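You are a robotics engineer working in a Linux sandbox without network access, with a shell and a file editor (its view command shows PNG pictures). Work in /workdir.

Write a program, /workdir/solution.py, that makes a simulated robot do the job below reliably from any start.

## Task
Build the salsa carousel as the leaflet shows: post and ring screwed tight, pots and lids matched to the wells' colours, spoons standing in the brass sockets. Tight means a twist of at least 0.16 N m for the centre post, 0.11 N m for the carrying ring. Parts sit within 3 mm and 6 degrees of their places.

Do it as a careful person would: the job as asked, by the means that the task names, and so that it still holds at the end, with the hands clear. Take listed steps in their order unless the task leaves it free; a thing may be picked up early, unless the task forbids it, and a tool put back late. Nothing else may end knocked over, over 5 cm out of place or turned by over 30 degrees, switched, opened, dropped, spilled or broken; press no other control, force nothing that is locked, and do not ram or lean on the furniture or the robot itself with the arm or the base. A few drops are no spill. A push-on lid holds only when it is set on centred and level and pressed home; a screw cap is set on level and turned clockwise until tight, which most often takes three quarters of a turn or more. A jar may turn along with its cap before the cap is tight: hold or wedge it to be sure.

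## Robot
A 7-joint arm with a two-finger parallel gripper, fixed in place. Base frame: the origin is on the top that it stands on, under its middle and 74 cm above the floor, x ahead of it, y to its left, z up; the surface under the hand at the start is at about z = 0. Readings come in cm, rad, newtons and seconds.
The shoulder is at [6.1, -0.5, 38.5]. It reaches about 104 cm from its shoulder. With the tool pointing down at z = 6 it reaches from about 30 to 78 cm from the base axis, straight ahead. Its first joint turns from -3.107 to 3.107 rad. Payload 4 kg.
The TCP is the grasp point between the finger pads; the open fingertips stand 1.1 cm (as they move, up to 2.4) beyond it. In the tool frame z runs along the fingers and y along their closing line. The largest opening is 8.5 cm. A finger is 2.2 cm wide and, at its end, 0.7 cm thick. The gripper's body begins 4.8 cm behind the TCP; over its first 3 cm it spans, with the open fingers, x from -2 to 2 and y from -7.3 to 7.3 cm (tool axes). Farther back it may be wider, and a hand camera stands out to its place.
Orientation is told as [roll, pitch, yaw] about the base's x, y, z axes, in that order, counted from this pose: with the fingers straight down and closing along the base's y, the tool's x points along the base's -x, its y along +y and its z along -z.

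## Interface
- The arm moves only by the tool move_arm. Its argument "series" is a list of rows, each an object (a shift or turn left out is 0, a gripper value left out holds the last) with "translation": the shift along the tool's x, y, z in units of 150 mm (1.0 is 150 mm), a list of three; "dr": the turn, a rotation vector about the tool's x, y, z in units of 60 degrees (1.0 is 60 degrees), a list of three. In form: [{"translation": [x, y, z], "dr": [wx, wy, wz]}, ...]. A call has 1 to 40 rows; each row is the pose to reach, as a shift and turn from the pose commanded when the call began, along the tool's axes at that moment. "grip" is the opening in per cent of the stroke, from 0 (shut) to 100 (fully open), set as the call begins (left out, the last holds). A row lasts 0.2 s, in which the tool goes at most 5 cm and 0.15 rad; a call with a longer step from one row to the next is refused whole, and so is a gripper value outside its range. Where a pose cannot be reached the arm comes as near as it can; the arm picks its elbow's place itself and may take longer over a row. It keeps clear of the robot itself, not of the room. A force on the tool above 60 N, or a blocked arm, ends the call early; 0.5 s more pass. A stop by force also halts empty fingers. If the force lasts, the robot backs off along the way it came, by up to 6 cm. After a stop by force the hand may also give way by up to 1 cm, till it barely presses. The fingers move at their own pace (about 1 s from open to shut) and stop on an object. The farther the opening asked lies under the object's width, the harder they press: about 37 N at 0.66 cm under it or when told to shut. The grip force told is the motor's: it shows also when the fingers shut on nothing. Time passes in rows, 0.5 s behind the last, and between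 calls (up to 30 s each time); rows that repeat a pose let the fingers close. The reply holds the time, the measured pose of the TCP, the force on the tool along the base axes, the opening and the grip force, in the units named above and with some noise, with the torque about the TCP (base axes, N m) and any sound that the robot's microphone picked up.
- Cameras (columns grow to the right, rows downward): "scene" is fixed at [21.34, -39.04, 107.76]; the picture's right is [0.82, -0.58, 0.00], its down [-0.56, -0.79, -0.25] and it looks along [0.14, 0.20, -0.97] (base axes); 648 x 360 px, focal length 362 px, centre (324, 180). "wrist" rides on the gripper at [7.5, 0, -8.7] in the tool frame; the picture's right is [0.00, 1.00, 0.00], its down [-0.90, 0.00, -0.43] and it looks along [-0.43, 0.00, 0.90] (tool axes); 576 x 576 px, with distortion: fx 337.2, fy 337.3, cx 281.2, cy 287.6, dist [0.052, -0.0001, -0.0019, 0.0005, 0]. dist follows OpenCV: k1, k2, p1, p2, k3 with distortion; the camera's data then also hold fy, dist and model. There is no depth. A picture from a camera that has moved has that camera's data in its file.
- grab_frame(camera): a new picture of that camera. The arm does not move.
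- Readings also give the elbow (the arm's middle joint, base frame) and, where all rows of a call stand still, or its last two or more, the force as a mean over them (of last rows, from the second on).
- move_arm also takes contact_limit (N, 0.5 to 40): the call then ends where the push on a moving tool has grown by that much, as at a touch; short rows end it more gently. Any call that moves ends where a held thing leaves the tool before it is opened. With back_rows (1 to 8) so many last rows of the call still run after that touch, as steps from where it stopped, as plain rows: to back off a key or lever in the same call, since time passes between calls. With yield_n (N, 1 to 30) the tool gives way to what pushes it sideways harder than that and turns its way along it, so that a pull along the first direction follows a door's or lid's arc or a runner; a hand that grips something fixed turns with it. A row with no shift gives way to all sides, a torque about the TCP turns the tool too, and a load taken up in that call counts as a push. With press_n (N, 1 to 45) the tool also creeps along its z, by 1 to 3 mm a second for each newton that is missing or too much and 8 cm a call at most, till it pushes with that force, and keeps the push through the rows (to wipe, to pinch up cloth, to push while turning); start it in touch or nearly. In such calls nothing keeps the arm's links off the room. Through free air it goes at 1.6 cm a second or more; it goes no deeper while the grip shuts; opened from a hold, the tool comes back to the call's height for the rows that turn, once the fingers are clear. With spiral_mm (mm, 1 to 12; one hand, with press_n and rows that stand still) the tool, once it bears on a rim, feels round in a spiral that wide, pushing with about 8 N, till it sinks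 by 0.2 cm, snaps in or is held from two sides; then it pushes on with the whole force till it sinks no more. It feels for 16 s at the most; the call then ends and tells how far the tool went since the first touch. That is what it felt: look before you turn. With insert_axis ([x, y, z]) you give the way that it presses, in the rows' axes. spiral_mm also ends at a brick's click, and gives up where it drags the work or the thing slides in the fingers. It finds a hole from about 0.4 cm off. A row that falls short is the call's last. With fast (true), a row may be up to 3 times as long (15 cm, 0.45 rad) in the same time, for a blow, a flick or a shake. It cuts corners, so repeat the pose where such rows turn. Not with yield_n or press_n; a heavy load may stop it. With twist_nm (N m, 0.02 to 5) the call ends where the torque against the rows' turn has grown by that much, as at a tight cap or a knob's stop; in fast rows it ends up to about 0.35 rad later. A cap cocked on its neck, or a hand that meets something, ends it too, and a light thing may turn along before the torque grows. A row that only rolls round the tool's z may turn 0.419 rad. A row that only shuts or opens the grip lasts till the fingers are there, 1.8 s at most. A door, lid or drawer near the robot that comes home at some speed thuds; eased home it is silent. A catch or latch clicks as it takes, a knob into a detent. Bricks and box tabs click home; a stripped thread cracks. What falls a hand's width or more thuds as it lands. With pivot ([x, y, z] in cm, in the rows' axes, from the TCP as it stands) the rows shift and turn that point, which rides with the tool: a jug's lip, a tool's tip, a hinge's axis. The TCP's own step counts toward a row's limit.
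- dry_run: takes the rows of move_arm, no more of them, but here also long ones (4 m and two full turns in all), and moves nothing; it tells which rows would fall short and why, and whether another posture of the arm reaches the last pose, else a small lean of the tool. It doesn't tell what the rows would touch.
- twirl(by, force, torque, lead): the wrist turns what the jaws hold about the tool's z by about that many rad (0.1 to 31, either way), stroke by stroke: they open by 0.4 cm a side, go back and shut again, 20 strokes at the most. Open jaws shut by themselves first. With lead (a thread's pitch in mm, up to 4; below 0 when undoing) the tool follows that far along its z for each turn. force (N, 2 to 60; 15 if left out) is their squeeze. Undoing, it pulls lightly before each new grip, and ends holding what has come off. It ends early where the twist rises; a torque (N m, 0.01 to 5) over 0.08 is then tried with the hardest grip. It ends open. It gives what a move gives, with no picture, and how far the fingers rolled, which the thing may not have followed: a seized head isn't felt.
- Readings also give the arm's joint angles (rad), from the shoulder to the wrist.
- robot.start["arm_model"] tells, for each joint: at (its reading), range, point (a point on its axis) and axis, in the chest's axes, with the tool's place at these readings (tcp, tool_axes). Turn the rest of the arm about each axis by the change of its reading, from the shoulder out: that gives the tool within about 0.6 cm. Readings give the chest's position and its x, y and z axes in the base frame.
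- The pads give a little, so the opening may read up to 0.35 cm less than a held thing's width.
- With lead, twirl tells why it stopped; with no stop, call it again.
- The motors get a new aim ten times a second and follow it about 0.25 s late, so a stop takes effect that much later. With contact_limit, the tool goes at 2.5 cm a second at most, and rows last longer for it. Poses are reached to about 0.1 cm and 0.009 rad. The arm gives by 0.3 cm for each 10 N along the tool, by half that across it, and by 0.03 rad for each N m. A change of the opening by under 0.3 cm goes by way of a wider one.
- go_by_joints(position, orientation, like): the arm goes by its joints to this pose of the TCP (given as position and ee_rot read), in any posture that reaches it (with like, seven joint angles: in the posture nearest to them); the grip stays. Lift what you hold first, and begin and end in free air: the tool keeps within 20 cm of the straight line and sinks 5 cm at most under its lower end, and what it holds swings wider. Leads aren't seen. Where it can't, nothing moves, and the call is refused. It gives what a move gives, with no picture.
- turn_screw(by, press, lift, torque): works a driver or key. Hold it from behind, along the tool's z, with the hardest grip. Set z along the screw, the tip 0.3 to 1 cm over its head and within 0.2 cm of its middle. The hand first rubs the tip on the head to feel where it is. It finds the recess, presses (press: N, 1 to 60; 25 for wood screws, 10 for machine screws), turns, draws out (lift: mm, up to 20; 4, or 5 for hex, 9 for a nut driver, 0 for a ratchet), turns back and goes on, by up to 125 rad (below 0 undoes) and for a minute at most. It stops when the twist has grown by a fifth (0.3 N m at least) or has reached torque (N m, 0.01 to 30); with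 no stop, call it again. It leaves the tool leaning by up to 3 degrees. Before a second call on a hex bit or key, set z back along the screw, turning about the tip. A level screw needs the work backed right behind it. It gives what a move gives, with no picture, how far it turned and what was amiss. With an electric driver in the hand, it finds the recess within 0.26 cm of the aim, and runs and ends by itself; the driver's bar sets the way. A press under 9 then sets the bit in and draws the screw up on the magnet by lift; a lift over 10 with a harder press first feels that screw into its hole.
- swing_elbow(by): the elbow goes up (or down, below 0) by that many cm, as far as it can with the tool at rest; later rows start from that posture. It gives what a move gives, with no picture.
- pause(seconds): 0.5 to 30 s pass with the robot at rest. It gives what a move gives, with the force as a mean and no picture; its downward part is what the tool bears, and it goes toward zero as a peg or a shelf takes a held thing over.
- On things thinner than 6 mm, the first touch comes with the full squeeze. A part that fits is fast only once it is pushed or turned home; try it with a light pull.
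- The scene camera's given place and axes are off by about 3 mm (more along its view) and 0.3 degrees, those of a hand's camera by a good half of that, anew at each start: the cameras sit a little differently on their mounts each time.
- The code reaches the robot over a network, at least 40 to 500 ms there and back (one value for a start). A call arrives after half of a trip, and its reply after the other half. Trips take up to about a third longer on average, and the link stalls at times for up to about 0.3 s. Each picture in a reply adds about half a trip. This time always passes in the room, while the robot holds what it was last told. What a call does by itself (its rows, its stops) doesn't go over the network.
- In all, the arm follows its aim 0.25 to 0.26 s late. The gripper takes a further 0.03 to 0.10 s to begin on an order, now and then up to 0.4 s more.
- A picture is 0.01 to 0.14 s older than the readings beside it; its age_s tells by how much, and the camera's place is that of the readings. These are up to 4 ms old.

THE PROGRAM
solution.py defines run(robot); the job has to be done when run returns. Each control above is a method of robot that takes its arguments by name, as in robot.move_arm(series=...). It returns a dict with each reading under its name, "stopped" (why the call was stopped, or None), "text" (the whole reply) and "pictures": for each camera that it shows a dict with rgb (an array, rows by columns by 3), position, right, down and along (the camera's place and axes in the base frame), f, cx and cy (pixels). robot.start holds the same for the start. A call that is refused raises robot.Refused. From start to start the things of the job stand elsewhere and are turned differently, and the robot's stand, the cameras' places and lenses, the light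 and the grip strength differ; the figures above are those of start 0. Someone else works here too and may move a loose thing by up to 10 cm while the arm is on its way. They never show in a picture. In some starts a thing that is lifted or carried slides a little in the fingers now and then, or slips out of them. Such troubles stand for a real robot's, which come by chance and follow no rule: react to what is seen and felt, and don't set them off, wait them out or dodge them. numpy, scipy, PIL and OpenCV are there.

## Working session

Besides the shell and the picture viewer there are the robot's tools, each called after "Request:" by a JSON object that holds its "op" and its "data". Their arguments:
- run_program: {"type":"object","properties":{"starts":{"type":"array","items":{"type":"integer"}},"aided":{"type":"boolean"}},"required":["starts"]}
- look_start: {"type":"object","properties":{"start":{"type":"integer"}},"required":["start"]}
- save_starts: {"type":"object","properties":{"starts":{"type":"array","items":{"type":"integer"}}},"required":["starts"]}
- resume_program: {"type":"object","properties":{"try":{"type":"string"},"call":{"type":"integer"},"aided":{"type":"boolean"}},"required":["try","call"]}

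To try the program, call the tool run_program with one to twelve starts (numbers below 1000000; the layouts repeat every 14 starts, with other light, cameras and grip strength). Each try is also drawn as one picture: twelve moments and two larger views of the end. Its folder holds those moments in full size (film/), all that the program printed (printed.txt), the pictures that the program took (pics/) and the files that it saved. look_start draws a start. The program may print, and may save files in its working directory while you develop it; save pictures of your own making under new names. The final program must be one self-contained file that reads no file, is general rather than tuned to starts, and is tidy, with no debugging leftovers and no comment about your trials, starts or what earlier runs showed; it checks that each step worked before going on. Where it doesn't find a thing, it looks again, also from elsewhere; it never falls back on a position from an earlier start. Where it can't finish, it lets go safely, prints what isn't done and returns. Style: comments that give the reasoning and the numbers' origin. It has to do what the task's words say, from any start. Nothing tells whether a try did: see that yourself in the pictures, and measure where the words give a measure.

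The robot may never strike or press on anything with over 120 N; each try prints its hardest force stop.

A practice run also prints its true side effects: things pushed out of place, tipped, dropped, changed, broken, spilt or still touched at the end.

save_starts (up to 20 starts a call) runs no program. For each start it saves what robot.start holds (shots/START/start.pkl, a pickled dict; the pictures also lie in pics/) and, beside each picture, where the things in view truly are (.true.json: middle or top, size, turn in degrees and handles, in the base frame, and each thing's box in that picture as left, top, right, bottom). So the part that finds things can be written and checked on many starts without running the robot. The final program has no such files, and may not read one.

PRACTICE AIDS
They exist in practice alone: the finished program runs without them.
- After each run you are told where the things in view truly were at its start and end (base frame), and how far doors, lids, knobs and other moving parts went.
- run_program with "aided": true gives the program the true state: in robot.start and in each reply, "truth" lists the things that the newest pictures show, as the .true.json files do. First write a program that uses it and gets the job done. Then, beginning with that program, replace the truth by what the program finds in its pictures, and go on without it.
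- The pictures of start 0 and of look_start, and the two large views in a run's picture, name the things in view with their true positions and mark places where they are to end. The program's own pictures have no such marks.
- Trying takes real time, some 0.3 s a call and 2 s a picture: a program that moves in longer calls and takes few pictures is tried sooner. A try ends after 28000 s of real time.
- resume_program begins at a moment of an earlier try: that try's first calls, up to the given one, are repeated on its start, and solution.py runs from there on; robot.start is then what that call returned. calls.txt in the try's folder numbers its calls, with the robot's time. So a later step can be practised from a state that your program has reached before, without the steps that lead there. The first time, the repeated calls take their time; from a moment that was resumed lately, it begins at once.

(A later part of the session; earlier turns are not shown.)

```bash
cd /workdir; cat src/d_view.py src/e_fit.py src/f_parts.py
```

```text
# ---------------------------------------------------------------- pictures

def sample(image, uv):
    flat = np.float32(uv).reshape(-1, 2)
    padded = np.zeros((-(-len(flat) // 1024) * 1024, 2), np.float32)  # remap takes no maps over 32767 long
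    padded[:len(flat)] = flat
    found = cv2.remap(image, padded.reshape(-1, 1024, 2), None, cv2.INTER_LINEAR, borderMode=cv2.BORDER_CONSTANT)
    return found.reshape((-1,) + image.shape[2:])[:len(flat)].reshape(uv.shape[:-1] + image.shape[2:])


def camera_of(picture):
    u, _, vt = np.linalg.svd(np.array([picture['right'], picture['down'], picture['along']], float).T)
    return Pose(picture['position'], u @ vt)


class View:
    """A picture of the wrist camera, freed of its lens's distortion.

    mount is the correction of the camera's given place, shared by all views. free marks what the hand doesn't hide.
    """

    def __init__(self, picture, tool, width, mount):
        self.given, self.tool, self.mount = camera_of(picture), tool, mount
        self.lens = np.array([[picture['f'], 0, picture['cx']], [0, picture.get('fy', picture['f']), picture['cy']],
                              [0, 0, 1]])
        rgb = np.float32(picture['rgb'])
        maps = cv2.initUndistortRectifyMap(self.lens, np.array(picture.get('dist', np.zeros(5)), float), None,
                                           self.lens, rgb.shape[1::-1], cv2.CV_32FC1)
        self.soft = np.maximum(cv2.remap(cv2.GaussianBlur(rgb, (0, 0), 0.6), *maps, cv2.INTER_LANCZOS4), 0)
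        hand = cv2.remap(np.zeros(rgb.shape[:2], np.uint8), *maps, cv2.INTER_NEAREST, borderValue=1)
        for corners in hand_corners(width):
            corners[:, 2] = np.maximum(corners[:, 2], -8.0)  # the rest lies behind the camera
            cv2.fillConvexPoly(hand, cv2.convexHull(np.int32(np.clip(self.project(tool(corners)), -3000, 3000))), 1)
        hand[[0, -1]] = hand[:, [0, -1]] = 1
        self.free = np.float32(1 - cv2.dilate(hand, np.ones((9, 9), np.uint8)))
        self.paints = None

    @property
    def camera(self):
        return self.given.nudged(self.mount)

    def project(self, points):
        q = self.camera.inv()(points) @ self.lens.T
        return q[..., :2] / np.maximum(q[..., 2:], 1e-3)

    def pixels(self, places, points):
        """The flat index of the pixel of each place + each point. What is out of view falls on the picture's border."""
        camera, (height, width) = self.camera, self.free.shape
        a, b = (np.float32(self.lens @ (array @ camera.R).T) for array in (places - camera.p, points))
        scale = 1 / np.maximum(a[2, :, None] + b[2], 1e-3)
        u, v = (np.int32(np.clip((a[k, :, None] + b[k]) * scale + 0.5, 0, end - 1))
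                for k, end in enumerate((width, height)))
        return v * width + u

    def shows(self, points):
        return sample(self.free, self.project(points)) > 0.99

    def from_hand(self):
        """The same view in the tool's axes."""
        view = copy.copy(self)
        view.given = self.tool.inv() * self.given
        return view

# ---------------------------------------------------------------- fitting shapes to edges

class Trace:
    """The edges that a shape at a pose should show in a view, and the picture's contrast across each of them."""

    STEP = 0.5   # pixels between samples across an edge
    FAINT = 0.012  # change of log brightness per pixel: about twice what wood grain gives

    def __init__(self, view, bodies, pose, others, span):
        self.view = view
        eye = view.camera.p
        points, ways = edges_of(bodies, pose.inv()(eye))
        keep = np.flatnonzero(view.shows(pose(points)))
        keep = keep[~hidden(pose(points[keep]), eye, [(bodies, pose)] + list(others))]
        self.points, ways = points[keep], ways[keep]
        self.uv = view.project(pose(self.points))
        along = view.project(pose(self.points + 0.05 * ways)) - self.uv
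        # An edge that runs along the line of sight is short in the picture and counts for little.
        self.weight = np.minimum(np.linalg.norm(along, axis=1) * 5 / 3.0, 1)
        along = unit(along)
        self.normal = along[:, ::-1] * (1, -1)
        self.offsets = np.arange(-span - 1, span + 1.1, self.STEP)
        if not len(keep):
            self.contrast = np.zeros((0, len(self.offsets)))
            return
        line = self.uv[:, None] + self.offsets[:, None] * self.normal[:, None]
        strip = sum(sample(view.soft, line + t * along[:, None]) for t in (-1.2, 0, 1.2)) / 3
        self.contrast = np.linalg.norm(np.gradient(strip, self.STEP, axis=1), axis=2) / np.sqrt(3)
        # Taken as a share of the brightness there, an edge is as strong in the shade as in the light.
        self.contrast *= (sample(view.free, line) > 0.99) / (strip.mean((1, 2))[:, None] + 30)

    def shift(self, pose):
        """How many pixels each edge point moves across its edge when the shape takes this pose."""
        return np.sum((self.view.project(pose(self.points)) - self.uv) * self.normal, 1)

    def support(self, shifts):
        """How much edge there is at these shifts; the last axis runs over the points."""
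        c = self.contrast
        crest = c - 0.35 * (np.roll(c, 4, 1) + np.roll(c, -4, 1))  # favours sharp edges over shading
        worth = np.clip(crest, 0, None)
        worth = worth / (worth + 2 * self.FAINT) * self.weight[:, None]
        worth[:, [0, -1]] = 0
        index = np.clip(np.rint((shifts - self.offsets[0]) / self.STEP), 0, len(self.offsets) - 1).astype(int)
        return worth[np.arange(len(c)), index].sum(-1)

    def crests(self, within):
        """For each point the sub-pixel place of the best edge within so many pixels, and the trust in it."""
        c = self.contrast
        peak = np.zeros_like(c)
        peak[:, 1:-1] = c[:, 1:-1] * (c[:, 1:-1] >= c[:, :-2]) * (c[:, 1:-1] > c[:, 2:]) * (c[:, :-2] * c[:, 2:] > 0)
        rank = np.sqrt(peak) * (peak > self.FAINT) * np.clip(1 - (self.offsets / within) ** 2 / 2, 0, None)
        rows, k = np.arange(len(c)), np.clip(rank.argmax(1), 1, c.shape[1] - 2)
        left, top, right = c[rows, k - 1], c[rows, k], c[rows, k + 1]
        place = self.offsets[k] + self.STEP * np.clip((left - right) / (2 * (left + right - 2 * top) - 1e-9), -1, 1)
        return place, (rank[rows, k] > 0) * top / (top + 2 * self.FAINT) * self.weight


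def solve(residuals, prior, scales):
    """Robust Gauss-Newton from zero. residuals(x) gives (pixels, trust); prior is the spread expected of x.

    In each round, residuals over that round's scale count for less.
    """
    x = np.zeros(len(prior))
    r, trust = residuals(x)
    jacobian = np.array([(residuals(step)[0] - r) / 1e-4 for step in np.eye(len(x)) * 1e-4]).T
    for scale in scales:
        weight = trust / (1 + ((r + jacobian @ x) / scale) ** 2)
        x = -np.linalg.solve(jacobian.T * weight @ jacobian + np.diag(np.asarray(prior, float) ** -2.0),
                             jacobian.T * weight @ r)
    return x


def twists(pose, frame, spans):
    """Moves of a part along and about the axes of frame, by spans (x, y, z, then the turns), in its own axes."""
    local = frame.inv() * pose
    moves = np.diag(np.array(spans, float))[np.flatnonzero(spans)]
    return np.c_[(moves[:, :3] + np.cross(moves[:, 3:], local.p)) @ local.R, moves[:, 3:] @ local.R]


Fit = collections.namedtuple('Fit', 'pose support count')


def fit(views, bodies, pose, spans, frame=None, others=()):
    """Moves a shape onto the edges in the views, searching within spans along and about the axes of frame.

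    The result tells what share of its visible edges the pictures bear out, and how many points of them are in view.
    """
    free = twists(pose, frame or Pose(pose.p), spans)

    def traces(span):
        made = [Trace(view, bodies, pose, others, span) for view in views]
        return [trace for trace in made if len(trace.points) > 3]

    def slopes(trace):
        return np.array([trace.shift(pose.nudged(1e-3 * twist)) * 1e3 for twist in free])

    # Coarse: score a spread of moves against the contrast profiles, twice, the second time more finely.
    spread = qmc.Halton(len(free), scramble=False).random(500 * len(free)) * 2 - 1
    spread[0] = 0
    nearest = min(np.linalg.norm(view.camera.p - pose(bodies[0].middle)) for view in views)
    for scale in 1.0, 0.3:
        seen = traces(min(40.0, 3 + scale * 450 / nearest * max(*spans[:3], 4 * max(spans[3:]))))
        if not seen:
            return Fit(pose, 0.0, 0)
        score = sum(trace.support(scale * spread @ slopes(trace)) for trace in seen)
        pose = pose.nudged(scale * spread[np.argmax(score * (1 - 0.03 * scale * np.sum(spread ** 2, 1)))] @ free)
    # Fine: least squares on the nearest crests.
    for within in 2.0, 1.2:
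        seen = traces(3)
        if not seen:
            return Fit(pose, 0.0, 0)
        place, trust = map(np.concatenate, zip(*[trace.crests(within) for trace in seen]))

        def residuals(x):
            return np.concatenate([trace.shift(pose.nudged(x @ free)) for trace in seen]) - place, trust

        x = solve(residuals, np.full(len(free), 0.5), [0.6] * 4)
        left = residuals(x)[0]
        pose = pose.nudged(x @ free)
    weight = np.concatenate([trace.weight for trace in seen])
    return Fit(pose, np.average((trust > 0) & (np.abs(left) < 0.9), weights=weight), weight.sum())


def calibrate(views, things):
    """Corrects the camera's mount, shared by the views, together with the places of the (bodies, pose) things."""
    mount, poses = views[0].mount, [pose for _, pose in things]
    slide = np.eye(6)[[0, 1, 5]]
    for slack in 0.9, 0.25:
        # Each view is first fitted by itself, so that the right edges are matched however far off the mount is.
        seen = []
        for (k, (bodies, _)), view in itertools.product(enumerate(things), views):
            others = things[:k] + things[k + 1:]
            alone = fit([view], bodies, poses[k], (slack, slack, 0, 0, 0, 0), others=others)
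            if alone.support > 0.6 and alone.count > 25:
                seen.append((k, Trace(view, bodies, alone.pose, others, 4)))
        if not seen:
            break
        place, trust = map(np.concatenate, zip(*[trace.crests(1.5) for _, trace in seen]))
        before = mount.copy()

        def placed(x):
            mount[:] = before + x[:6]
            return [pose.nudged(step @ slide) for pose, step in zip(poses, x[6:].reshape(-1, 3))]

        def residuals(x):
            moved = placed(x)
            return np.concatenate([trace.shift(moved[k]) for k, trace in seen]) - place, trust

        prior = [0.2] * 3 + [0.005] * 3 + [0.3, 0.3, 0.02] * len(things)
        poses = placed(solve(residuals, prior, np.geomspace(30, 0.6, 12)))
    return poses

# ---------------------------------------------------------------- the kit

WOOD, DARK, WHITE, BROWN, RED, GREEN, YELLOW, CLAY, OPEN = (1 << k for k in range(9))
COLOURS = {'yellow': YELLOW, 'red': RED, 'green': GREEN}  # the order of the wells, anticlockwise
GLAZES = dict(COLOURS, red=RED | CLAY)                     # in the shade, red glaze looks like clay
WELLS = [6.2 * level(k * 2 * PI / 3) for k in range(3)]   # in the turntable's axes, x toward the yellow well
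SOCKETS = [7.4 * level((k + 0.5) * 2 * PI / 3) for k in range(3)]
ROUND = 24                                                 # a round part is tried at so many turns
LEANS = (0, -0.1, -0.2, -0.3, 0.15)                        # pitches of the hand that keep it off the post
ANY_TILT = np.linspace(0, PI, 13)
LONG_TILT = np.r_[0, PI / 2 + 0.15 * np.arange(-6, 6)]     # a long thin thing stands, lies or leans low
HOLES = [np.array([x, 0.0, 0.0]) for x in (-6, 0, 6)]     # in the spoon block


def rings(*sizes, count=12):
    return np.vstack([circle(r, z, count) for r, z in sizes])


def row_of(xs, ys, z):
    return np.array([(x, y, z) for x in xs for y in ys], float)


class Part:
    """A thing of the kit: origin in the middle of its underside, z up. Sizes are in cm, from close-up pictures.

    probes: (paints, points) where the upright part shows one of these paints, or none of them if negative.
    paints: what it may look like from any side.     alike: how many turns about z look the same.
    coat: (paints, points) that tell it from others of its shape, if not all of its surface does.
    tilts: the tilts at which it may come to rest.    steady: the tilt from which it drops back upright.
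    height, girth: where it is gripped from above, across one of the yaws, and how wide it is there.
    waists: heights to grip it at from any side.      depth: from first overlapping its seat till it rests there.
    travel, torque: how far its thread then draws it down, and the twist that the task calls tight.
    """

    def __init__(self, name, bodies, probes, paints, coat=None, alike=ROUND, tilts=(0,), steady=0.0,
                 height=0.0, girth=0.0, yaws=(0,), pitches=(0,), waists=(), depth=0.0, travel=0.0, torque=0.0):
        self.name, self.bodies, self.probes, self.paints, self.alike = name, bodies, probes, paints, alike
        self.tilts, self.steady, self.girth, self.waists, self.depth = tilts, steady, girth, waists, depth
        self.travel, self.torque = travel, torque
        self.grips = [Pose((0, 0, height), hand_axes(yaw, pitch)) for yaw in yaws for pitch in pitches]
        self.skin = np.vstack([body.skin() for body in bodies if not isinstance(body, Mark)])
        self.coat = coat or (paints, self.skin)
        self.radius = np.hypot(self.skin[:, 0], self.skin[:, 1]).max()
        self.middle = self.skin[:, 2].max() / 2 * UP
        self.size = max(self.radius, self.middle[2])
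        self.base = self.offset = None  # what carries it (None: nothing that moves), and its pose on that
        self.last = None                # where it was before it got lost

    @property
    def pose(self):
        if self.base is None or self.offset is None:
            return self.offset
        return self.base.pose and self.base.pose * self.offset

    @property
    def fallen(self):
        """Whether it tilts too far to be gripped from above."""
        return bool(self.waists) and self.pose.tilt > 0.45

    def put(self, pose, base=None):
        self.base, self.offset = base, base.pose.inv() * pose if base else pose

    def lose(self):
        self.last, self.base, self.offset = self.pose or self.last, None, None

    def rides_on(self, other):
        return isinstance(self.base, Part) and (self.base is other or self.base.rides_on(other))

    def spins(self):
        return [spin(k * 2 * PI / self.alike) for k in range(self.alike)]

    def attitudes(self):
        """The ways it may stand or lie, so closely spaced that its ends move by some 7 mm from one to the next."""
        for tilt in self.tilts:
            ways = np.linspace(0, 2 * PI, int(2 * PI * abs(np.sin(tilt)) * self.size / 0.7) + 1, False)
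            turns = (0, PI / 2) if tilt else np.arange(0, 2 * PI / self.alike, 0.7 / self.radius)
            for way, turn in itertools.product(ways, (0,) if self.alike == ROUND else turns):
                yield rot_z(way) @ rot([0, tilt, 0]) @ rot_z(turn)


def make_foot():
    disc = Lathe([(0, 0), (7.8, 0), (7.98, 0.4), (7.98, 1.15), (7.7, 1.35), (0, 1.8)], crease=PI)
    spindle = Lathe([(0, 1.5), (0.6, 1.5), (0.6, 6.53), (0.39, 6.63), (0.39, 7.7), (0.3, 7.8), (0, 7.8)], crease=1)
    probes = [(DARK, rings((4, 1.6), (7.3, 1.4))), (-DARK, rings((9, 0.5), count=24))]
    return Part('foot', [disc, spindle], probes, DARK)


def make_bearing():
    body = Lathe([(0.65, 0), (2.32, 0), (2.37, 0.05), (2.37, 0.95), (2.32, 1), (0.65, 1)], crease=1)
    probes = [(YELLOW, rings((1.2, 1), (1.9, 1))), (-YELLOW, rings((3, 0.5))), (-YELLOW, rings((0.15, 1), count=4))]
    return Part('bearing ring', [body], probes, YELLOW, tilts=ANY_TILT[:7], steady=1.0,
                height=2.4, girth=4.7, waists=(0.5,), depth=6.0)


def make_turntable():
    bodies = [Lathe([(0.65, 0), (9.7, 0), (9.81, 0.15), (9.81, 1.38), (9.7, 1.48), (0.65, 1.48)], crease=1.2),
              Lathe([(0.63, 1.2), (1.77, 1.2), (1.77, 3.61), (0.63, 3.61)])]
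    bodies += [Mark(r, 1.48, well) for well in WELLS for r in (3.2, 2.51)]
    bodies += [Lathe([(0.56, 1.2), (0.89, 1.2), (0.89, 3.86), (0.56, 3.86)], socket) for socket in SOCKETS]
    probes = [(BROWN, rings((1.2, 3.6), (9.4, 1.4))), (-BROWN, rings((11, 0.7), count=18))]
    probes += [(paint, rings((2.8, 1.5), (1.2, 1.2), count=6) + well) for paint, well in zip(COLOURS.values(), WELLS)]
    return Part('turntable', bodies, probes, BROWN | RED | GREEN | YELLOW, alike=1, tilts=np.arange(12) * 0.07,
                height=4.2, girth=3.5, yaws=np.arange(24) * PI / 12, depth=5.0)


def make_post():
    wood = Lathe([(0, 0), (1.48, 0), (1.5, 1.69), (1.08, 2.42), (1.08, 3.63), (1.39, 5.1), (1.4, 7.62), (1.09, 8.57),
                  (0, 8.57)])
    stud = Lathe([(0, 8.3), (0.29, 8.3), (0.29, 9.42), (0.22, 9.54), (0, 9.54)], crease=PI)
    probes = [(WHITE, rings((0.08, 9.3), count=3)), (WOOD, rings((0.9, 8), (0.9, 5), (1, 1), count=6)),
              (WOOD, rings((2.5, 0)))]
    return Part('centre post', [wood, stud], probes, WOOD, tilts=LONG_TILT, steady=0.12,
                height=7.2, girth=2.8, waists=(6.3, 4.0, 1.0), depth=0.8, travel=0.5, torque=0.16)


def make_ring():
    base = Lathe([(0, 0), (1.08, 0), (1.08, 1.23), (0.35, 1.8), (0, 1.8)])
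    on_edge = rot([PI / 2, 0, 0])  # the loop stands in the part's xz plane
    loop = Lathe(circle(0.29, 0, 12)[:, :2] + (1.68, 0), (0, 0, 3.36), on_edge)
    probes = [(YELLOW, rings((0.5, 1.2), count=6)), (YELLOW, circle(1.68, 0, 12) @ on_edge.T + 3.36 * UP),
              (WOOD, rings((2.0, 0), (2.8, 0)))]
    return Part('carrying ring', [base, loop], probes, YELLOW, alike=2, tilts=ANY_TILT[:10], steady=0.25,
                height=4.2, girth=0.6, waists=(3.36, 0.7), depth=0.65, travel=0.4, torque=0.11)


def make_pot(colour):
    body = Lathe([(0, 0), (2.28, 0), (2.28, 0.65), (2.9, 1.9), (3.0, 2.5), (2.93, 4.4), (2.99, 5.26), (2.64, 5.26),
                  (2.64, 2.8), (1.8, 0.8), (0, 0.8)], crease=1.7)
    paint = COLOURS[colour]
    probes = [(CLAY, rings((1, 5.2), (2.1, 5.2), count=8)), (-CLAY, rings((3.4, 5.2))),
              (paint, rings((2.87, 5.2), count=24))]
    band = [Mark(2.99, 3.29), Mark(2.96, 4.07)]
    outside = rings((1.4, 0), (2.2, 0.4), (2.45, 1.3), (2.85, 2.5), (2.85, 4.7), (2.82, 5.26), count=24)
    return Part(colour + ' pot', [body, Mark(2.64, 5.26)] + band, probes, paint | CLAY, (GLAZES[colour], outside),
                tilts=ANY_TILT, steady=0.4, height=4.6, girth=5.9, pitches=LEANS, waists=(3.2,), depth=0.7)


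def make_lid(colour):
    body = Lathe([(0, 0), (2.4, 0), (2.4, 0.69), (2.98, 0.69), (2.98, 0.99), (0.7, 1.76), (0.65, 2.2), (0.88, 2.37),
                  (0.88, 3.26), (0.7, 3.42), (0, 3.42)], crease=1.4)
    paint = COLOURS[colour]
    probes = [(paint, rings((1.6, 1.5), (2.6, 1.1))), (WOOD, rings((3.8, 0.6))),
              (paint, rings((0.2, 1.7), (0.3, 3.2), count=4))]
    return Part(colour + ' lid', [body], probes, GLAZES[colour], tilts=ANY_TILT, steady=0.9,
                height=4.2, girth=1.75, pitches=LEANS, waists=(0.85, 2.8), depth=0.7)


def make_block():
    bodies = [Box((-8, -1.8, 0), (8, 1.8, 3))] + [Mark(0.55, 3, hole) for hole in HOLES]
    along = np.linspace(-7.3, 7.3, 9)
    probes = [(BROWN, row_of(along, (-1.2, 1.2), 3)), (WOOD, row_of(along, (-3.8, 3.8), 1)),
              (WOOD, row_of((-10, 10), (-1.5, 0, 1.5), 1))]
    return Part('spoon block', bodies, probes, BROWN, alike=2)


def make_spoon(number):
    """The bowl is hollow toward the part's x."""
    handle = Lathe([(0, 0), (0.5, 0), (0.5, 7.58), (0, 7.58)])
    bowl = Lathe([(0, -0.77), (0.56, -0.77), (1.14, -0.5), (1.4, 0), (0, 0)], (0.385, 0, 9.46),
                 [(0, 0, 1), (1, 0, 0), (0, 1.27, 0)], crease=1)
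    return Part('spoon %d' % number, [handle, bowl], [], WOOD, alike=1, tilts=LONG_TILT, steady=0.1,
                height=10.9, girth=0.8, yaws=(PI / 2, -PI / 2), pitches=(0, -0.25, 0.25),
                waists=(6.0, 4.5, 3.0, 9.5, 1.2), depth=2.45)


def make_leaflet():
    """An A3 page on a stand; the origin is in the middle of its foot and it leans back toward y by 27 degrees."""
    along = np.linspace(-20.3, 20.3, 15)
    margins = np.vstack([row_of((-20.6, 20.6), (0.51 * z,), z) for z in (2, 4, 6, 8)])
    page = Part('leaflet', [Box((-21, 0, 0), (21, 19.3, 0.5))],
                [(WHITE, row_of(along, (0.25,), 0.5)), (WOOD, row_of(along, (-1.2,), 0)), (WHITE, margins),
                 (-WHITE, row_of((-22.5, 22.5), (0, 0.5, 1), 0.3))], WHITE, alike=1)
    page.skin[:, 2] = np.minimum(page.skin[:, 1] / 0.47 + 1, 27)
    return page
```

```bash
cd /workdir; cat src/g_detect.py src/h_arm.py
```

```text
# ---------------------------------------------------------------- finding things by their colours

def tints(view):
    """Red and blue against green, and brightness, all as logarithms."""
    log = np.log(view.soft + 4)
    return log[..., 0] - log[..., 1], log[..., 2] - log[..., 1], log[..., 1]


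def table_tint(views):
    """The commonest warm tint in views of the table: the reference that takes out the light's colour cast."""
    u, v = np.concatenate([np.array(tints(view)[:2])[:, view.free > 0][:, ::7] for view in views], 1)
    counts, us, vs = np.histogram2d(u, v, (np.arange(0.04, 0.4, 0.01), np.arange(-0.6, -0.1, 0.01)))
    i, j = np.unravel_index(cv2.GaussianBlur(counts, (0, 0), 1.5).argmax(), counts.shape)
    return us[i] + 0.005, vs[j] + 0.005


def paint_map(view, table):
    """For each pixel the paints that it may be. The bounds lie midway between the kit's colours and the table's."""
    u, v, light = tints(view)
    u, v = u - table[0], v - table[1]
    bare = (np.abs(u) < 0.05) & (np.abs(v) < 0.07) & (view.free > 0)
    light = light - (np.percentile(light[bare], 60) if bare.sum() > 500 else np.log(160))
    grey = (u < -0.05) & (u > -0.28) & (v > 0.13)
    paints = (WOOD * ((np.abs(u) < 0.09) & (v > -0.24) & (v < 0.12) & (light > -0.55))
              + DARK * (grey & (light < -0.45)) + WHITE * (grey & (light > -0.55))
              + BROWN * ((u > 0) & (u < 0.28) & (v > -0.2) & (v < 0.22) & (light < -0.38))
              + RED * ((u > 0.22) & (v > -0.05) & (light > -1.3)) + GREEN * (u < -0.25)
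              + YELLOW * ((v < -0.26) & (u > -0.1) & (u < 0.27) & (light > -0.8))
              + CLAY * ((u > 0.25) & (v < 0.08) & (light < -0.75)))
    return np.uint16((paints + OPEN) * (view.free > 0))


def paints_at(view, places, points):
    return view.paints.take(view.pixels(places, points))


def likeness(views, probes, places, axes):
    """How well the colours suit a part at each of the places: the geometric mean of its probes' shares of hits."""
    result = np.ones(len(places))
    for paint, points in probes:
        alive = np.flatnonzero(result > 0)
        hits, seen = np.zeros(len(alive)), np.zeros(len(alive))
        for view in views:
            paints = paints_at(view, places[alive], points @ axes.T)
            seen += (paints > 0).sum(1)
            hits += ((paints > 0) & ((paints & abs(paint) > 0) == (paint > 0))).sum(1)
        # One view can be fooled by what lies behind, so hits count fully only if a second one has some too.
        share = hits / np.maximum(seen, min(1.5, 0.8 * len(views)) * len(points))
        result[alive] *= np.where(share > 0.12, share, 0)
    return result ** (1 / len(probes))


def candidates(views, part, places, most=6):
    """The best upright poses of a part at the places, by colour alone."""
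    paint, points = part.probes[0]
    middle = points[np.argsort(np.hypot(points[:, 0], points[:, 1]))[:3]] * (0.5, 0.5, 1)
    places = places[np.any([paints_at(view, places, middle) & paint for view in views], (0, 2))]
    count = 1 if part.alike == ROUND else int(2 * PI * max(part.radius, 3) / part.alike / 0.9)
    turns = [rot_z(k * 2 * PI / part.alike / count) for k in range(count)]
    scores = np.array([likeness(views, part.probes, places, axes) for axes in turns])
    found, best = [], scores.max(0)
    while len(found) < most and best.size and best.max() > max([0.4] + [0.7 * score for score, _ in found]):
        k = best.argmax()
        found.append((best[k], Pose(places[k], turns[scores[:, k].argmax()])))
        best[np.linalg.norm(places - places[k], axis=1) < max(2, part.radius)] = 0
    return found


# ---------------------------------------------------------------- finding a thing however it lies

WAYS = 8  # directions of edges that are told apart


def edge_maps(view, known):
    """For each direction, how clear an edge runs near each pixel. The known (bodies, pose) things' are left out."""
    dx, dy = (cv2.Sobel(view.soft, -1, *order, scale=1 / 8) / (view.soft.mean(2, keepdims=True) + 30)
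              for order in ((1, 0), (0, 1)))
    xx, xy, yy = (dx * dx).mean(2), (dx * dy).mean(2), (dy * dy).mean(2)
    clear = view.free / (xx + yy + (2.5 * Trace.FAINT) ** 2)
    for k, (bodies, pose) in enumerate(known):
        for u, v in np.int32(Trace(view, bodies, pose, known[:k] + known[k + 1:], 0).uv + 0.5):
            cv2.circle(clear, (int(u), int(v)), 2, 0, -1)
    maps = []
    for angle in np.arange(WAYS) * 2 * PI / WAYS:
        along = np.clip(((yy - xx) * np.cos(angle) - 2 * xy * np.sin(angle)) * clear, 0, None) ** 2
        maps.append(cv2.GaussianBlur(cv2.dilate(np.float32(along), np.ones((5, 5), np.uint8)), (0, 0), 1.5))
    return np.array(maps)


def thinned(points, count):
    return points[np.linspace(0, len(points) - 1, min(count, len(points))).astype(int)]


def paint_share(views, part, middles, axes):
    """How much of the part would show its own paints, with its middle at each of the places."""
    points = 0.8 * (thinned(part.skin, 14) - part.middle) @ axes.T
    paints = np.array([paints_at(view, middles, points) for view in views])
    return np.sum(paints & part.paints > 0, (0, 2)) / np.maximum(np.sum(paints > 0, (0, 2)), 20)


def coat_share(views, part, pose, others):
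    """How much of what the views would show of the part's coat has its colour. All pots are clay inside."""
    paints, coat, hits = part.coat[0], pose(thinned(part.coat[1], 200)), [0]
    for view in views:
        seen = coat[view.shows(coat) & ~hidden(coat, view.camera.p, [(part.bodies, pose)] + others)]
        hits.extend(paints_at(view, seen, np.zeros((1, 3)))[:, 0] & paints > 0)
    return np.mean(hits)


def outline_share(views, maps, part, middles, axes):
    """How much of the part's outline the pictures would show, with its middle at each of the places."""
    total, seen, whole, centre = 0, 0, 0, middles.mean(0)
    for view, edge_map in zip(views, maps):
        eye = (view.camera.p - centre) @ axes + part.middle
        points, ways = (thinned(array, 70) for array in edges_of(part.bodies, eye))
        keep = ~hidden(points, eye, [(part.bodies, Pose())])
        points, ways = (points[keep] - part.middle) @ axes.T, ways[keep] @ axes.T
        runs = view.project(centre + points + 0.1 * ways) - view.project(centre + points)
        way = np.rint(heading(runs.T) * WAYS / PI).astype(int) % WAYS
        pixels = view.pixels(middles, points)
        total = total + edge_map.take(pixels + np.int32(way * view.free.size)).sum(1)
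        seen, whole = seen + view.free.take(pixels).sum(1), whole + len(points)
    return total / np.maximum(seen, 0.6 * whole)


def rummage(views, part, known, resting):
    """Tries the part at every attitude and at every place that resting(axes) gives for its middle."""
    maps, rough = [edge_maps(view, known) for view in views], []
    for axes in part.attitudes():
        middles = resting(axes)
        share = paint_share(views, part, middles, axes)
        middles, share = middles[share > 0.35], np.minimum(share[share > 0.35], 0.7)
        if len(middles):
            score = outline_share(views, maps, part, middles, axes) * share
            rough += [(score[k], Pose(middles[k], axes) * Pose(-part.middle)) for k in np.argsort(-score)[:4]]
    picks = []
    for _, pose in sorted(rough, key=lambda option: -option[0])[:400]:
        apart = [np.linalg.norm(pose(part.skin[::40]) - other(part.skin[::40]), axis=1).mean() for other in picks]
        if min(apart, default=9) > 1.0 and len(picks) < 20:
            picks.append(pose)
    return picks


def overlap(part, pose, things):
    """How much of the part's core would lie inside the (bodies, pose) things."""
    core = pose(part.middle + 0.8 * (thinned(part.skin, 60) - part.middle))
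    return np.mean(np.any([body.holds(place.inv()(core)) for bodies, place in things for body in bodies], 0))


def fit_freely(views, part, pose, others):
    """Fits a part that may have shifted or tilted any way by a few mm."""
    tilt = 0.5 / part.size
    turn = 0 if part.alike == ROUND else min(0.8 / part.radius, 0.3)
    return fit(views, part.bodies, pose, (0.4, 0.4, 0.5, tilt, tilt, turn), pose * Pose(part.middle), others)


def fit_any_turn(views, part, pose, others):
    """Fits a part that may have turned about its own axis. Colours tell apart what looks alike in outline."""
    count, options = max(8, int(2 * PI * part.radius / 1.7)), []
    for k in range(count // part.alike):
        turned = pose * spin(k * 2 * PI / count)
        found = fit(views, part.bodies, turned, (0.4, 0.4, 0, 0, 0, PI / count), turned, others)
        hits = [np.mean(paints_at(view, found.pose.p[None], points @ found.pose.R.T) & paint > 0)
                for view in views for paint, points in part.probes if paint > 0]
        options.append((found.support + sum(hits) / max(len(hits), 1), found))
    return best(options)[1]


# ---------------------------------------------------------------- the arm

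# From the arm's model: its first axis, the shoulder, the links' lengths, and the wrist in the tool's axes.
BASE_AXIS, SHOULDER = np.array([6.0, 0.0, 0.0]), np.array([6.1, -0.5, 38.5])
UPPER_ARM, FOREARM, WRIST = 42.08, 31.44, np.array([0.0, 0.0, -30.95])
STROKE = 8.5
FAR_LEAN = 0.42  # up to this lean of the hand, the wrist's middle joint stays well within its range


class Trouble(Exception):
    """Something has not worked; the text says what."""


class Missing(Trouble):
    """A thing has been looked for in vain all over the table."""


def bearing(point):
    return heading(point - BASE_AXIS)


def backed(tool, distance):
    return tool * Pose(-distance * UP)


def wrist_angles(pose):
    """The tool's lean and its twist, both counted from the bearing of the TCP. The last joint is at twist - pi."""
    axes = rot_z(-bearing(pose.p)) @ pose.R
    lean = swing(axes[:, 2])
    return lean, heading((rot(-lean) @ axes @ TOOL_DOWN)[:, 0]) % (2 * PI)


def ease(pose):
    """How far from its limits the arm is at this pose, in cm or sixths of a rad; below 0 it should not go there.

    The elbow's range keeps the wrist 25.2 to 72.8 cm from the shoulder. The wrist's joints end at 3.05, 2.04 and
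    3.05 rad and need some to spare, since the elbow's swivel adds to them.
    """
    reach = pose(WRIST) - SHOULDER
    span, twist = np.linalg.norm(reach), wrist_angles(pose)[1]
    spare = [twist - 0.5, 2 * PI - 0.5 - twist]
    if pose.tilt < PI - FAR_LEAN:
        # A hand that leans far can bend the wrist to its end, or flip it over: work out its joints, elbow up.
        inner = np.arccos(np.clip((span ** 2 + FOREARM ** 2 - UPPER_ARM ** 2) / (2 * span * FOREARM), -1, 1))
        axes = (rot_z(heading(reach)) @ rot([0, np.arccos(reach[2] / span) + inner, 0])).T @ pose.R
        roll, bend, last = heading(axes[:, 2]), np.arccos(np.clip(axes[2, 2], -1, 1)), heading(axes[2])
        spare += [2.0 - abs(roll), bend - 0.3, 1.9 - bend, 2.6 - abs(last)]
    return min(span - 25.7, 72 - span, 6 * min(spare))


def lengths(path, step, turn):
    """The way gone at each pose of a path, counted in steps of so many cm or turns of so many rad."""
    return np.cumsum([0] + [max(a.distance(b) / step, a.angle(b) / turn, 1e-6) for a, b in zip(path, path[1:])])


def legs(path, step):
    """Cuts a path into the rows of calls that start and end gently and turn by less than half a turn each."""
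    gone = lengths(path, step, 0.14)
    calls = int(gone[-1] / 20) + 1
    t = np.linspace(0, 1, int(1.25 * gone[-1] / calls) + 2)[1:]
    for call in range(calls):
        places = np.interp((call + (t + t * t * (3 - 2 * t)) / 2) * gone[-1] / calls, gone, range(len(path)))
        before = np.minimum(places.astype(int), len(path) - 2)
        yield [path[k].toward(path[k + 1], place - k) for k, place in zip(before, places)]


class Arm:
    """Keeps track of the commanded pose (aim), from which the rows count, and of the measured one (pose)."""

    def __init__(self, robot):
        self.robot = robot
        self.load, self.load_width = None, 0.0  # the part in the fingers
        self.mount = np.zeros(6)
        self.read(robot.start)
        self.aim = self.pose
        self.camera = self.pose.inv() * camera_of(robot.start['pictures']['wrist'])

    def read(self, reply):
        self.reply, self.width, self.joints = reply, reply['gripper_width'], reply['joint angles']
        self.pose = Pose(reply['position'], Rotation.from_euler('xyz', reply['ee_rot']).as_matrix() @ TOOL_DOWN)

    def call(self, control, **arguments):
        try:
            self.read(getattr(self.robot, control)(**arguments))
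        except self.robot.Refused as refusal:
            raise Trouble('the robot refused a move: %s' % refusal) from refusal

    def look(self):
        picture = self.robot.grab_frame(camera='wrist')['pictures']['wrist']
        self.pose = camera_of(picture) * self.camera.inv()
        return View(picture, self.pose, self.width, self.mount)

    def rows(self, poses, touching=False, **options):
        """One call through the poses; tells whether it ran to its end."""
        start, steps = self.aim, [self.aim.inv() * pose for pose in poses]
        series = [{'translation': (step.p / 15).tolist(), 'dr': (rotvec(step.R) * 3 / PI).tolist()} for step in steps]
        self.call('move_arm', series=series, **options)
        self.aim, stop = poses[-1], self.reply['stopped'] or ''
        miss = self.pose.p - self.aim.p
        short = 'out of reach' in self.reply['text'] or np.linalg.norm(miss) > 0.8 or self.pose.angle(self.aim) > 0.1
        if "row's line" in stop:
            way = unit(self.aim.p - start.p)
            self.aim = self.aim + way * (miss @ way)
        elif stop or short:
            self.aim = self.pose
        elif 'press_n' in options:
            self.aim = self.aim + self.aim.R[:, 2] * (miss @ self.aim.R[:, 2])
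        elif not touching:
            # In free air the arm scatters about its aim, so a part of each miss is the book-keeping's own error.
            self.aim = self.aim.toward(self.pose, 0.3)
        self.check_load()
        return not (stop or short)

    def check_load(self):
        if self.load and self.width < self.load_width - 0.25:
            self.call('pause', seconds=1.0)  # empty fingers take that long to meet
            self.load_width = self.width
            if self.width < 0.15:
                self.load.lose()
                self.load = None
                raise Trouble('it slipped out of the fingers')

    def line(self, goal, step=3.0, **options):
        return all(self.rows(leg, **options) for leg in legs([self.aim, goal], step))

    def shift(self, way, **options):
        return self.line(self.aim + way, **options)

    def rise_to(self, height):
        if self.aim.p[2] < height - 0.1:
            self.shift((height - self.aim.p[2]) * UP)

    def settle(self, goal):
        """Goes to goal, and once more if the arm's scatter has left it over 0.6 mm off."""
        for _ in range(2):
            if self.pose.distance(goal) > 0.06 or self.pose.angle(goal) > 0.008:
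                self.line(goal)

    def arc(self, goal):
        """A path from the aim to goal round the base, turning the wrist the way that avoids its last joint's end."""
        ends = []
        for pose in self.aim, goal:
            lean, twist = wrist_angles(pose)
            ends.append(np.r_[np.linalg.norm(flat(pose.p - BASE_AXIS)), bearing(pose.p), pose.p[2], twist, lean])
        ends[0][3] += 2 * PI * np.round((self.joints[6] + PI - ends[0][3]) / (2 * PI))
        if min(self.aim.tilt, goal.tilt) < PI - FAR_LEAN - 0.03:  # then it is within its range at few twists
            ends[1:1] = [np.r_[end[:4], 0, 0, 0] for end in ends]
        steps = np.vstack([np.linspace(a, b, 50 // (len(ends) - 1)) for a, b in zip(ends, ends[1:])])
        return [Pose(BASE_AXIS + r * level(angle) + z * UP, rot_z(angle) @ rot(lean) @ hand_axes(twist))
                for r, angle, z, twist, *lean in steps]

    def follow(self, path):
        for leg in legs([self.aim] + path, 3.5 if self.load else 4.2):
            if not self.rows(leg) and (self.pose.distance(leg[-1]) > 1.5 or self.pose.angle(leg[-1]) > 0.2):
                raise Trouble('the arm did not get through')

    def raise_elbow(self):
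        """The elbow drifts sideways as the hand turns, and that uses up the wrist's range."""
        axis = unit(self.pose(WRIST) - SHOULDER)
        out = np.cross(axis, np.cross(self.reply['elbow'] - SHOULDER, axis))
        sag = np.linalg.norm(out) * np.hypot(*axis[:2]) - out[2]
        if sag > 2.5:
            self.call('swing_elbow', by=float(sag))

    def untangle(self):
        """Brings a wrist that has flipped over back to the usual posture, high over everything on the table."""
        if abs(self.joints[4]) > 2.2 or self.joints[5] < -0.3:
            self.rise_to(40)
            angle = float(bearing(self.aim.p))
            self.call('go_by_joints', position=(BASE_AXIS + 45 * level(angle) + 40 * UP).tolist(),
                      orientation=[0, 0, wrap(angle + PI)], like=[angle, 0.5, 0, 1.5, 0, 1.1, 0])
            self.aim = self.pose

    def grip(self, width):
        self.rows([self.aim], touching=True, grip=float(np.clip(100 * width / STROKE, 0, 100)))

    def twist(self, readings):
        """The torque about the vertical, as a mean: single readings scatter by 0.025 N m."""
        torques = [self.reply['wrist_torque'][2]]
        while len(torques) < readings:
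            self.call('pause', seconds=0.5)
            torques.append(self.reply['wrist_torque'][2])
        return np.mean(torques)


# ---------------------------------------------------------------- the room

PLATE = Box((-8.8, -12.8, 6), (12.5, 22.2, 9.7))  # the robot's mounting plate, which overhangs the table
MAST = np.vstack([circle(r, 60) + (-2, 17, 0) for r in np.arange(0.2, 6, MESH)])  # the top of a mast that stands on it


class Room:
    """The height of the things with these points, on a grid, widened by each of several gaps."""

    CELL, CORNER, SHAPE = 0.25, np.array([-40.0, -90.0]), (560, 720)
    GAPS = (0.25, 0.5, 0.75, 1.0, 1.5, 2.0)

    def __init__(self, points):
        top = np.zeros(self.SHAPE, np.float32)
        np.maximum.at(top, self.cells(points), points[:, 2])
        self.tops = {gap: cv2.dilate(top, self.disc(gap)) for gap in self.GAPS}
        self.narrowed = cv2.erode(self.tops[0.25], self.disc(0.5))

    def disc(self, radius):
        return cv2.getStructuringElement(cv2.MORPH_ELLIPSE, (2 * int(radius / self.CELL) + 1,) * 2)

    def cells(self, points):
        index = np.clip((points[..., :2] - self.CORNER) / self.CELL, 0, np.array(self.SHAPE) - 1).astype(int)
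        return index[..., 0], index[..., 1]

    def rise(self, points, gap=2.0):
        """How far the points have to rise to clear everything within gap of them."""
        return np.max(self.tops[gap][self.cells(points)] - points[..., 2], -1)

    def gap(self, points):
        """The sideways room round the points, which they also keep on their way down; below 0, how deep they hit."""
        cells = self.cells(points)
        for gap in reversed(self.GAPS):
            rise = np.max(self.tops[gap][cells] - points[:, 2])
            if rise < -0.1:
                return gap
        return min(-rise, 0)

    def resting(self, part, places, axes):
        """Where the part's middle is if it rests at the places: on the table, or on top of what stands there."""
        points = (part.skin - part.middle) @ axes.T
        points = np.vstack([points[points[:, 2].argmin()], thinned(points[points[:, 2] < 0.2], 40)])
        table, under = -points[0, 2], self.cells(places[:, None] + points)
        middles, lower = [(places + table * UP)[self.narrowed[self.cells(places)] == 0]], table
        for ground in self.narrowed, self.tops[0.25]:  # close beside a thing, or on its very rim
            heights = np.max(ground[under] - points[:, 2], 1)
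            middles.append((places + np.outer(heights, UP))[(heights > lower + 0.4) & (heights < table + 12)])
            lower = heights
        return np.vstack(middles)
```

```bash
cd /workdir; cat src/j_world.py
```

```text
# ---------------------------------------------------------------- keeping track of the things

def grid(centre, span, step):
    """Places on the table round centre, as far as the arm can work there."""
    ticks = np.arange(-span, span + 0.1, step)
    places = np.stack(np.meshgrid(centre[0] + ticks, centre[1] + ticks, [0.0]), -1).reshape(-1, 3)
    out = np.linalg.norm(places - BASE_AXIS, axis=1)
    return places[(out > 18) & (out < 85) & (np.linalg.norm(places - flat(centre), axis=1) < span)]


class World:
    """Where everything is, as last seen, and how to move the hand among it."""

    def __init__(self, robot):
        self.arm = Arm(robot)
        scene = camera_of(robot.start['pictures']['scene'])
        self.ahead = bearing(scene.p - scene.R[:, 2] * scene.p[2] / scene.R[2, 2])  # where the scene camera aims
        self.tint = None   # the table's, in this light
        self.bench = None  # an outline within which there surely is table
        self.leaflet, self.foot, self.block = make_leaflet(), make_foot(), make_block()
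        self.bearing, self.turntable, self.post, self.ring = make_bearing(), make_turntable(), make_post(), make_ring()
        self.pots = [make_pot(colour) for colour in COLOURS]
        self.lids = [make_lid(colour) for colour in COLOURS]
        self.spoons = [make_spoon(k + 1) for k in range(3)]
        self.small = [*self.pots, *self.lids, self.bearing, self.ring, self.post]
        # From large to small: what is found rules out its own patch of the table for the rest.
        self.laid_out = [self.foot, self.turntable, self.block, *self.small]
        self.kit = self.laid_out + self.spoons

    # Moving

    def room(self, *without):
        parts = [part for part in [self.leaflet] + self.kit if part.pose and part not in (*without, self.arm.load)]
        return Room(np.vstack([PLATE.skin(), MAST] + [part.pose(part.skin) for part in parts]))

    def hand(self, width=None):
        return hand_skin(round(min(self.arm.width if width is None else width, STROKE), 1))

    def overhang(self, point):
        """How far the point is outside the bench; below 0, how far inside."""
        return -cv2.pointPolygonTest(self.bench, (float(point[0]), float(point[1])), True)

    def raised(self, room, path):
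        """The path, raised where it comes near something. A held part is kept low, so that it can't fall far."""
        hand, load, heights = self.hand(), self.arm.load, []
        gone = lengths([Pose(flat(pose.p), pose.R) for pose in path], 1, 1 / 8)
        for pose, way in zip(path, gone):
            gap = 1.0 if min(way, gone[-1] - way) < 4 else 2.0  # the arm is slow and exact near the ends
            points = pose(hand)
            # A held part may slide 3 cm. An empty hand passes over the 12 cm spoons, wherever they have been put.
            rise = room.rise(pose(load.offset(load.skin[::3])), gap) + 3 if load else 12.5 - points[:, 2].min()
            heights.append(pose.p[2] + max(rise, room.rise(points, gap) + 1.5, 0))
        # Up 2 cm early and down 2 cm late, on ramps.
        heights = np.max(heights - np.maximum(np.abs(np.subtract.outer(gone, gone)) - 2, 0), 1)
        return [Pose(flat(pose.p) + z * UP, pose.R) for pose, z in zip(path, heights)]

    def route(self, goal):
        """The way to goal; with a load, the one that keeps it lowest and over the table."""
        room, arc = self.room(), self.arm.arc(goal)
        if not self.arm.load:
            return self.raised(room, arc)
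        side, options = np.cross(UP, unit(flat(goal.p - arc[0].p))), []
        for bulge, late in [(0, 1)] + list(itertools.product((6, -6, 12, -12, 18, -18), (1, 2))):
            swerve = bulge * np.sin(PI * np.linspace(0, 1, len(arc)) ** late)
            path = self.raised(room, [pose + out * side for pose, out in zip(arc, swerve)])
            heights = [pose.p[2] for pose in path]
            strain = max(0, *(-ease(pose) for pose in path[2:-2:2]))
            risk = max(0, *(self.overhang(pose.p) - 3 for pose in path))
            options.append((-max(heights) - np.mean(heights) - 0.15 * abs(bulge) - 30 * strain - 2 * risk, path))
        return best(options)[1]

    def go(self, goal):
        """Takes the hand to goal: straight up, over or round what is in the way, and straight down."""
        arm = self.arm
        if np.linalg.norm(flat(goal.p - arm.aim.p)) > 0.4 or arm.aim.angle(goal) > 0.08:
            if not arm.load:
                arm.untangle()
            path = self.route(goal)
            arm.rise_to(path[0].p[2])
            if not arm.load:
                arm.raise_elbow()
            arm.follow(path)
        if arm.aim.distance(goal) > 0.3 or arm.aim.angle(goal) > 0.02:
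            arm.follow([goal])

    def viewpoint(self, point, height, twist):
        """A pose from which the camera sees point, with the wrist as near that twist as may be."""
        room, options = self.room(), []
        height += self.arm.load.offset.p[2] if self.arm.load else 0
        for turn, pitch, higher in itertools.product(np.arange(0.8, 5.5, 0.2), (0, 0.2, 0.4), (0, 6, 12)):
            # The camera looks 0.44 rad toward the fingers; the point is put a little to their free side.
            axes = hand_axes(bearing(point) + turn, pitch)
            sight = axes @ np.array([-np.sin(0.3), 0, np.cos(0.3)])
            eye = point + sight * (height + higher + 8.7 - point[2]) / sight[2]
            pose = Pose(eye - axes @ self.arm.camera.p, axes)
            if ease(pose) > 0.5 and room.rise(pose(self.hand())) < -1.5:
                options.append((-abs(turn - twist) - pitch - 0.2 * higher, pose))
        return best(options)[1] if options else self.lookout(bearing(point))

    def lookout(self, angle):
        """From here, leaning by 0.35 rad, the camera looks nearly straight down and sees the arm's whole reach."""
        return Pose(BASE_AXIS + 42 * level(angle) + 34 * UP, hand_axes(angle + PI, 0.35))

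    # Seeing

    def look(self, pose=None):
        if pose:
            self.go(pose)
        view = self.arm.look()
        view.paints = paint_map(view, self.tint or table_tint([view]))
        return view

    def look_round(self, point, height=24):
        twists = (1.0, 2.4, 3.9, 5.3) if self.arm.joints[6] < 0 else (5.3, 3.9, 2.4, 1.0)
        return [self.look(self.viewpoint(point, height, twist)) for twist in twists]

    def others(self, part):
        return [(other.bodies, other.pose) for other in self.kit if other.pose and other is not part]

    def fit_resting(self, views, part, pose):
        """Fits a part that may have slid or turned a little on what it rests on."""
        turn = min(0.8 / part.size, 0.3) if part.alike != ROUND or pose.tilt > 0.1 else 0
        return fit(views, part.bodies, pose, (0.6, 0.6, 0, 0, 0, turn), Pose(pose(part.middle)), self.others(part))

    def mounted(self):
        return self.turntable.base is self.foot

    def shift_to(self, part, pose):
        """Notes a new pose. The foot is out of sight under the mounted turntable, so it goes by that."""
        if part is self.turntable and self.mounted():
            self.foot.put(upright(*pose.p[:2]))
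        part.put(pose, part.base)

    def confirm(self, part, views):
        """Measures a part anew, or what it is seated on. What isn't where it was counts as lost."""
        if part.rides_on(self.foot) or part is self.foot:
            measured = [self.turntable if self.mounted() else self.foot]
        else:
            measured = [part.base or part]
        for thing in measured + [part] * (part in self.spoons and part.base is not None):
            found = self.fit_resting(views, thing, thing.pose)
            if found.count < 12:
                continue
            # A spoon's hollow may face any way, and the turntable spins freely.
            if thing in self.spoons and not thing.fallen or thing is self.turntable and found.support < 0.75:
                found = fit_any_turn(views, thing, thing.pose, self.others(thing))
            if found.support < 0.45:
                (self.foot if thing is self.turntable and self.mounted() else thing).lose()
                raise Trouble('the %s is not where it was' % thing.name)
            self.shift_to(thing, found.pose)

    # Finding

    def free_places(self, part):
        """A grid of the places where the part could stand: not in another, nor behind the leaflet."""
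        places = grid(BASE_AXIS, 85, 0.25 if part.radius < 2.2 else 0.5 if part.radius < 12 else 0.7)
        for other in [self.leaflet] + self.laid_out:
            if other.pose:
                local = other.pose.inv()(places)[:, :2]
                if other in (self.leaflet, self.block):
                    inside = np.all((local > other.skin.min(0)[:2] - 0.5) & (local < other.skin.max(0)[:2] + 0.5), 1)
                else:
                    inside = np.linalg.norm(local, axis=1) < other.radius
                places = places[~inside]
        return places

    def find(self, part, views):
        """Searches the views, by its colours, for a part that stands on the table."""
        options = []
        for score, pose in candidates(views, part, self.free_places(part)):
            found = Fit(pose, 1, 0)
            for _ in range(0 if part is self.leaflet else 2):  # colours may place it farther off than one fit reaches
                found = self.fit_resting(views, part, found.pose)
            if found.support > 0.5 and score > (0.85 if part is self.leaflet else 0.5):
                options.append((score * found.support, found.pose))
        if options:
            part.put(best(options)[1])
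        return bool(options)

    def calibrate(self, views, parts):
        for part, pose in zip(parts, calibrate(views, [(part.bodies, part.pose) for part in parts])):
            part.put(pose)

    def mark_bench(self, parts):
        """The leaflet stands square to the table, which runs on from the parts to past the robot's 7 cm foot."""
        points = np.vstack([part.pose(part.skin) for part in parts])
        inward = self.leaflet.pose.R[:, 1]
        front = points - np.outer(points @ inward + 7, inward)
        self.bench = cv2.convexHull(np.float32(np.vstack([points, front])[:, :2]))

    def survey(self):
        """Finds the kit, sweeping outward from where the scene camera aims, and calibrates the wrist camera on it."""
        self.arm.rise_to(36)  # over the leaflet, the tallest thing here
        self.arm.grip(STROKE)
        first = [self.ahead + turn for turn in (-0.3, 0.1, 0.5, 0.9)]
        first = first if bearing(self.arm.aim.p) < self.ahead + 0.3 else first[::-1]
        further = [self.ahead + turn for turn in (1.3, 1.7, -0.7, -1.1, -1.5, -1.9)]
        views, close = [self.look(self.lookout(angle)) for angle in first], []
        self.tint = table_tint(views)
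        for angle in [angle for angle in further if abs(angle) < 1.8] + first:
            if all([part.pose or self.find(part, views) for part in (self.leaflet, self.foot)]):
                if not close:
                    # Seen from all round and from near and far, the foot tells how the camera really sits.
                    close = [self.look(self.viewpoint(self.foot.pose.p + 2 * UP, height, twist))
                             for height, twist in ((26, 0.9), (15, PI), (22, 5.3))]
                    self.calibrate(views + close, [self.foot])
                if all([part.pose or self.find(part, views + close) for part in self.laid_out]):
                    break
            views.append(self.look(self.lookout(angle)))
        if not close:
            raise Trouble('the leaflet or the foot is not to be seen')
        found = [part for part in self.laid_out if part.pose]
        self.calibrate(views + close, found)
        self.mark_bench(found)
        for spoon, hole in zip(self.spoons, HOLES):
            spoon.base, spoon.offset = self.block, upright(*hole[:2], 0.6, PI / 2)

    def search(self, part, views, centre, span, guesses, floor):
        """How well the views show the part, standing or lying, anywhere round centre; and its pose there."""
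        room, known, places = self.room(), self.others(part), grid(centre, span, 0.35 if span < 20 else 0.5)
        picks = rummage(views, part, known, lambda axes: room.resting(part, places, axes) + floor * UP)
        fits = [fit_freely(views, part, pose, known) for pose in picks + guesses]
        fits = [found for found in fits if found.count > 30 and overlap(part, found.pose, known) < 0.25]
        if not fits:
            return 0.0, None

        def worth(found):
            # With shade and glare, a part need not show its colour all over.
            return found.support * min(coat_share(views, part, found.pose, known) / 0.4, 1)

        found = max(fits, key=worth)
        if part.alike != ROUND:
            found = fit_freely(views, part, fit_any_turn(views, part, found.pose, known).pose, known)
        if found.pose.tilt < 0.08 and abs(found.pose.p[2] - floor) < 0.3:
            found = self.fit_resting(views, part, upright(*found.pose.p[:2], floor, found.pose.yaw))
        return worth(found), found.pose

    def leads(self, part, last, guesses, floor):
        """Where to look closely for a part: where it was last, then at what wider and wider views suggest."""
        if last:
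            yield last
            yield self.search(part, self.look_round(flat(last.p), 38), last.p, 30, guesses, floor)[1]
        views = [self.look(self.lookout(self.ahead + turn)) for turn in np.arange(-1.1, 1.4, 0.3)
                 if abs(self.ahead + turn) < 1.9]
        yield self.search(part, views, BASE_AXIS, 85, guesses, floor)[1]

    def locate(self, part, guesses):
        """Finds a part that has been moved or has fallen. The foot is found by the turntable once that covers it."""
        sought = self.turntable if part is self.foot and self.mounted() else part
        floor = sought.offset.p[2] if sought is not part else 0.0
        for lead in filter(None, self.leads(sought, part.last, guesses, floor)):
            worth, pose = self.search(sought, self.look_round(flat(lead.p)), lead.p, 14, guesses + [lead], floor)
            if worth > 0.6:
                if part is self.block and part.last and pose.angle(part.last) > PI / 2:
                    pose = pose * spin(PI)  # its ends look alike, but its holes aren't all still full
                return self.shift_to(sought, pose)
        raise Missing('the %s is not to be seen' % part.name)
```

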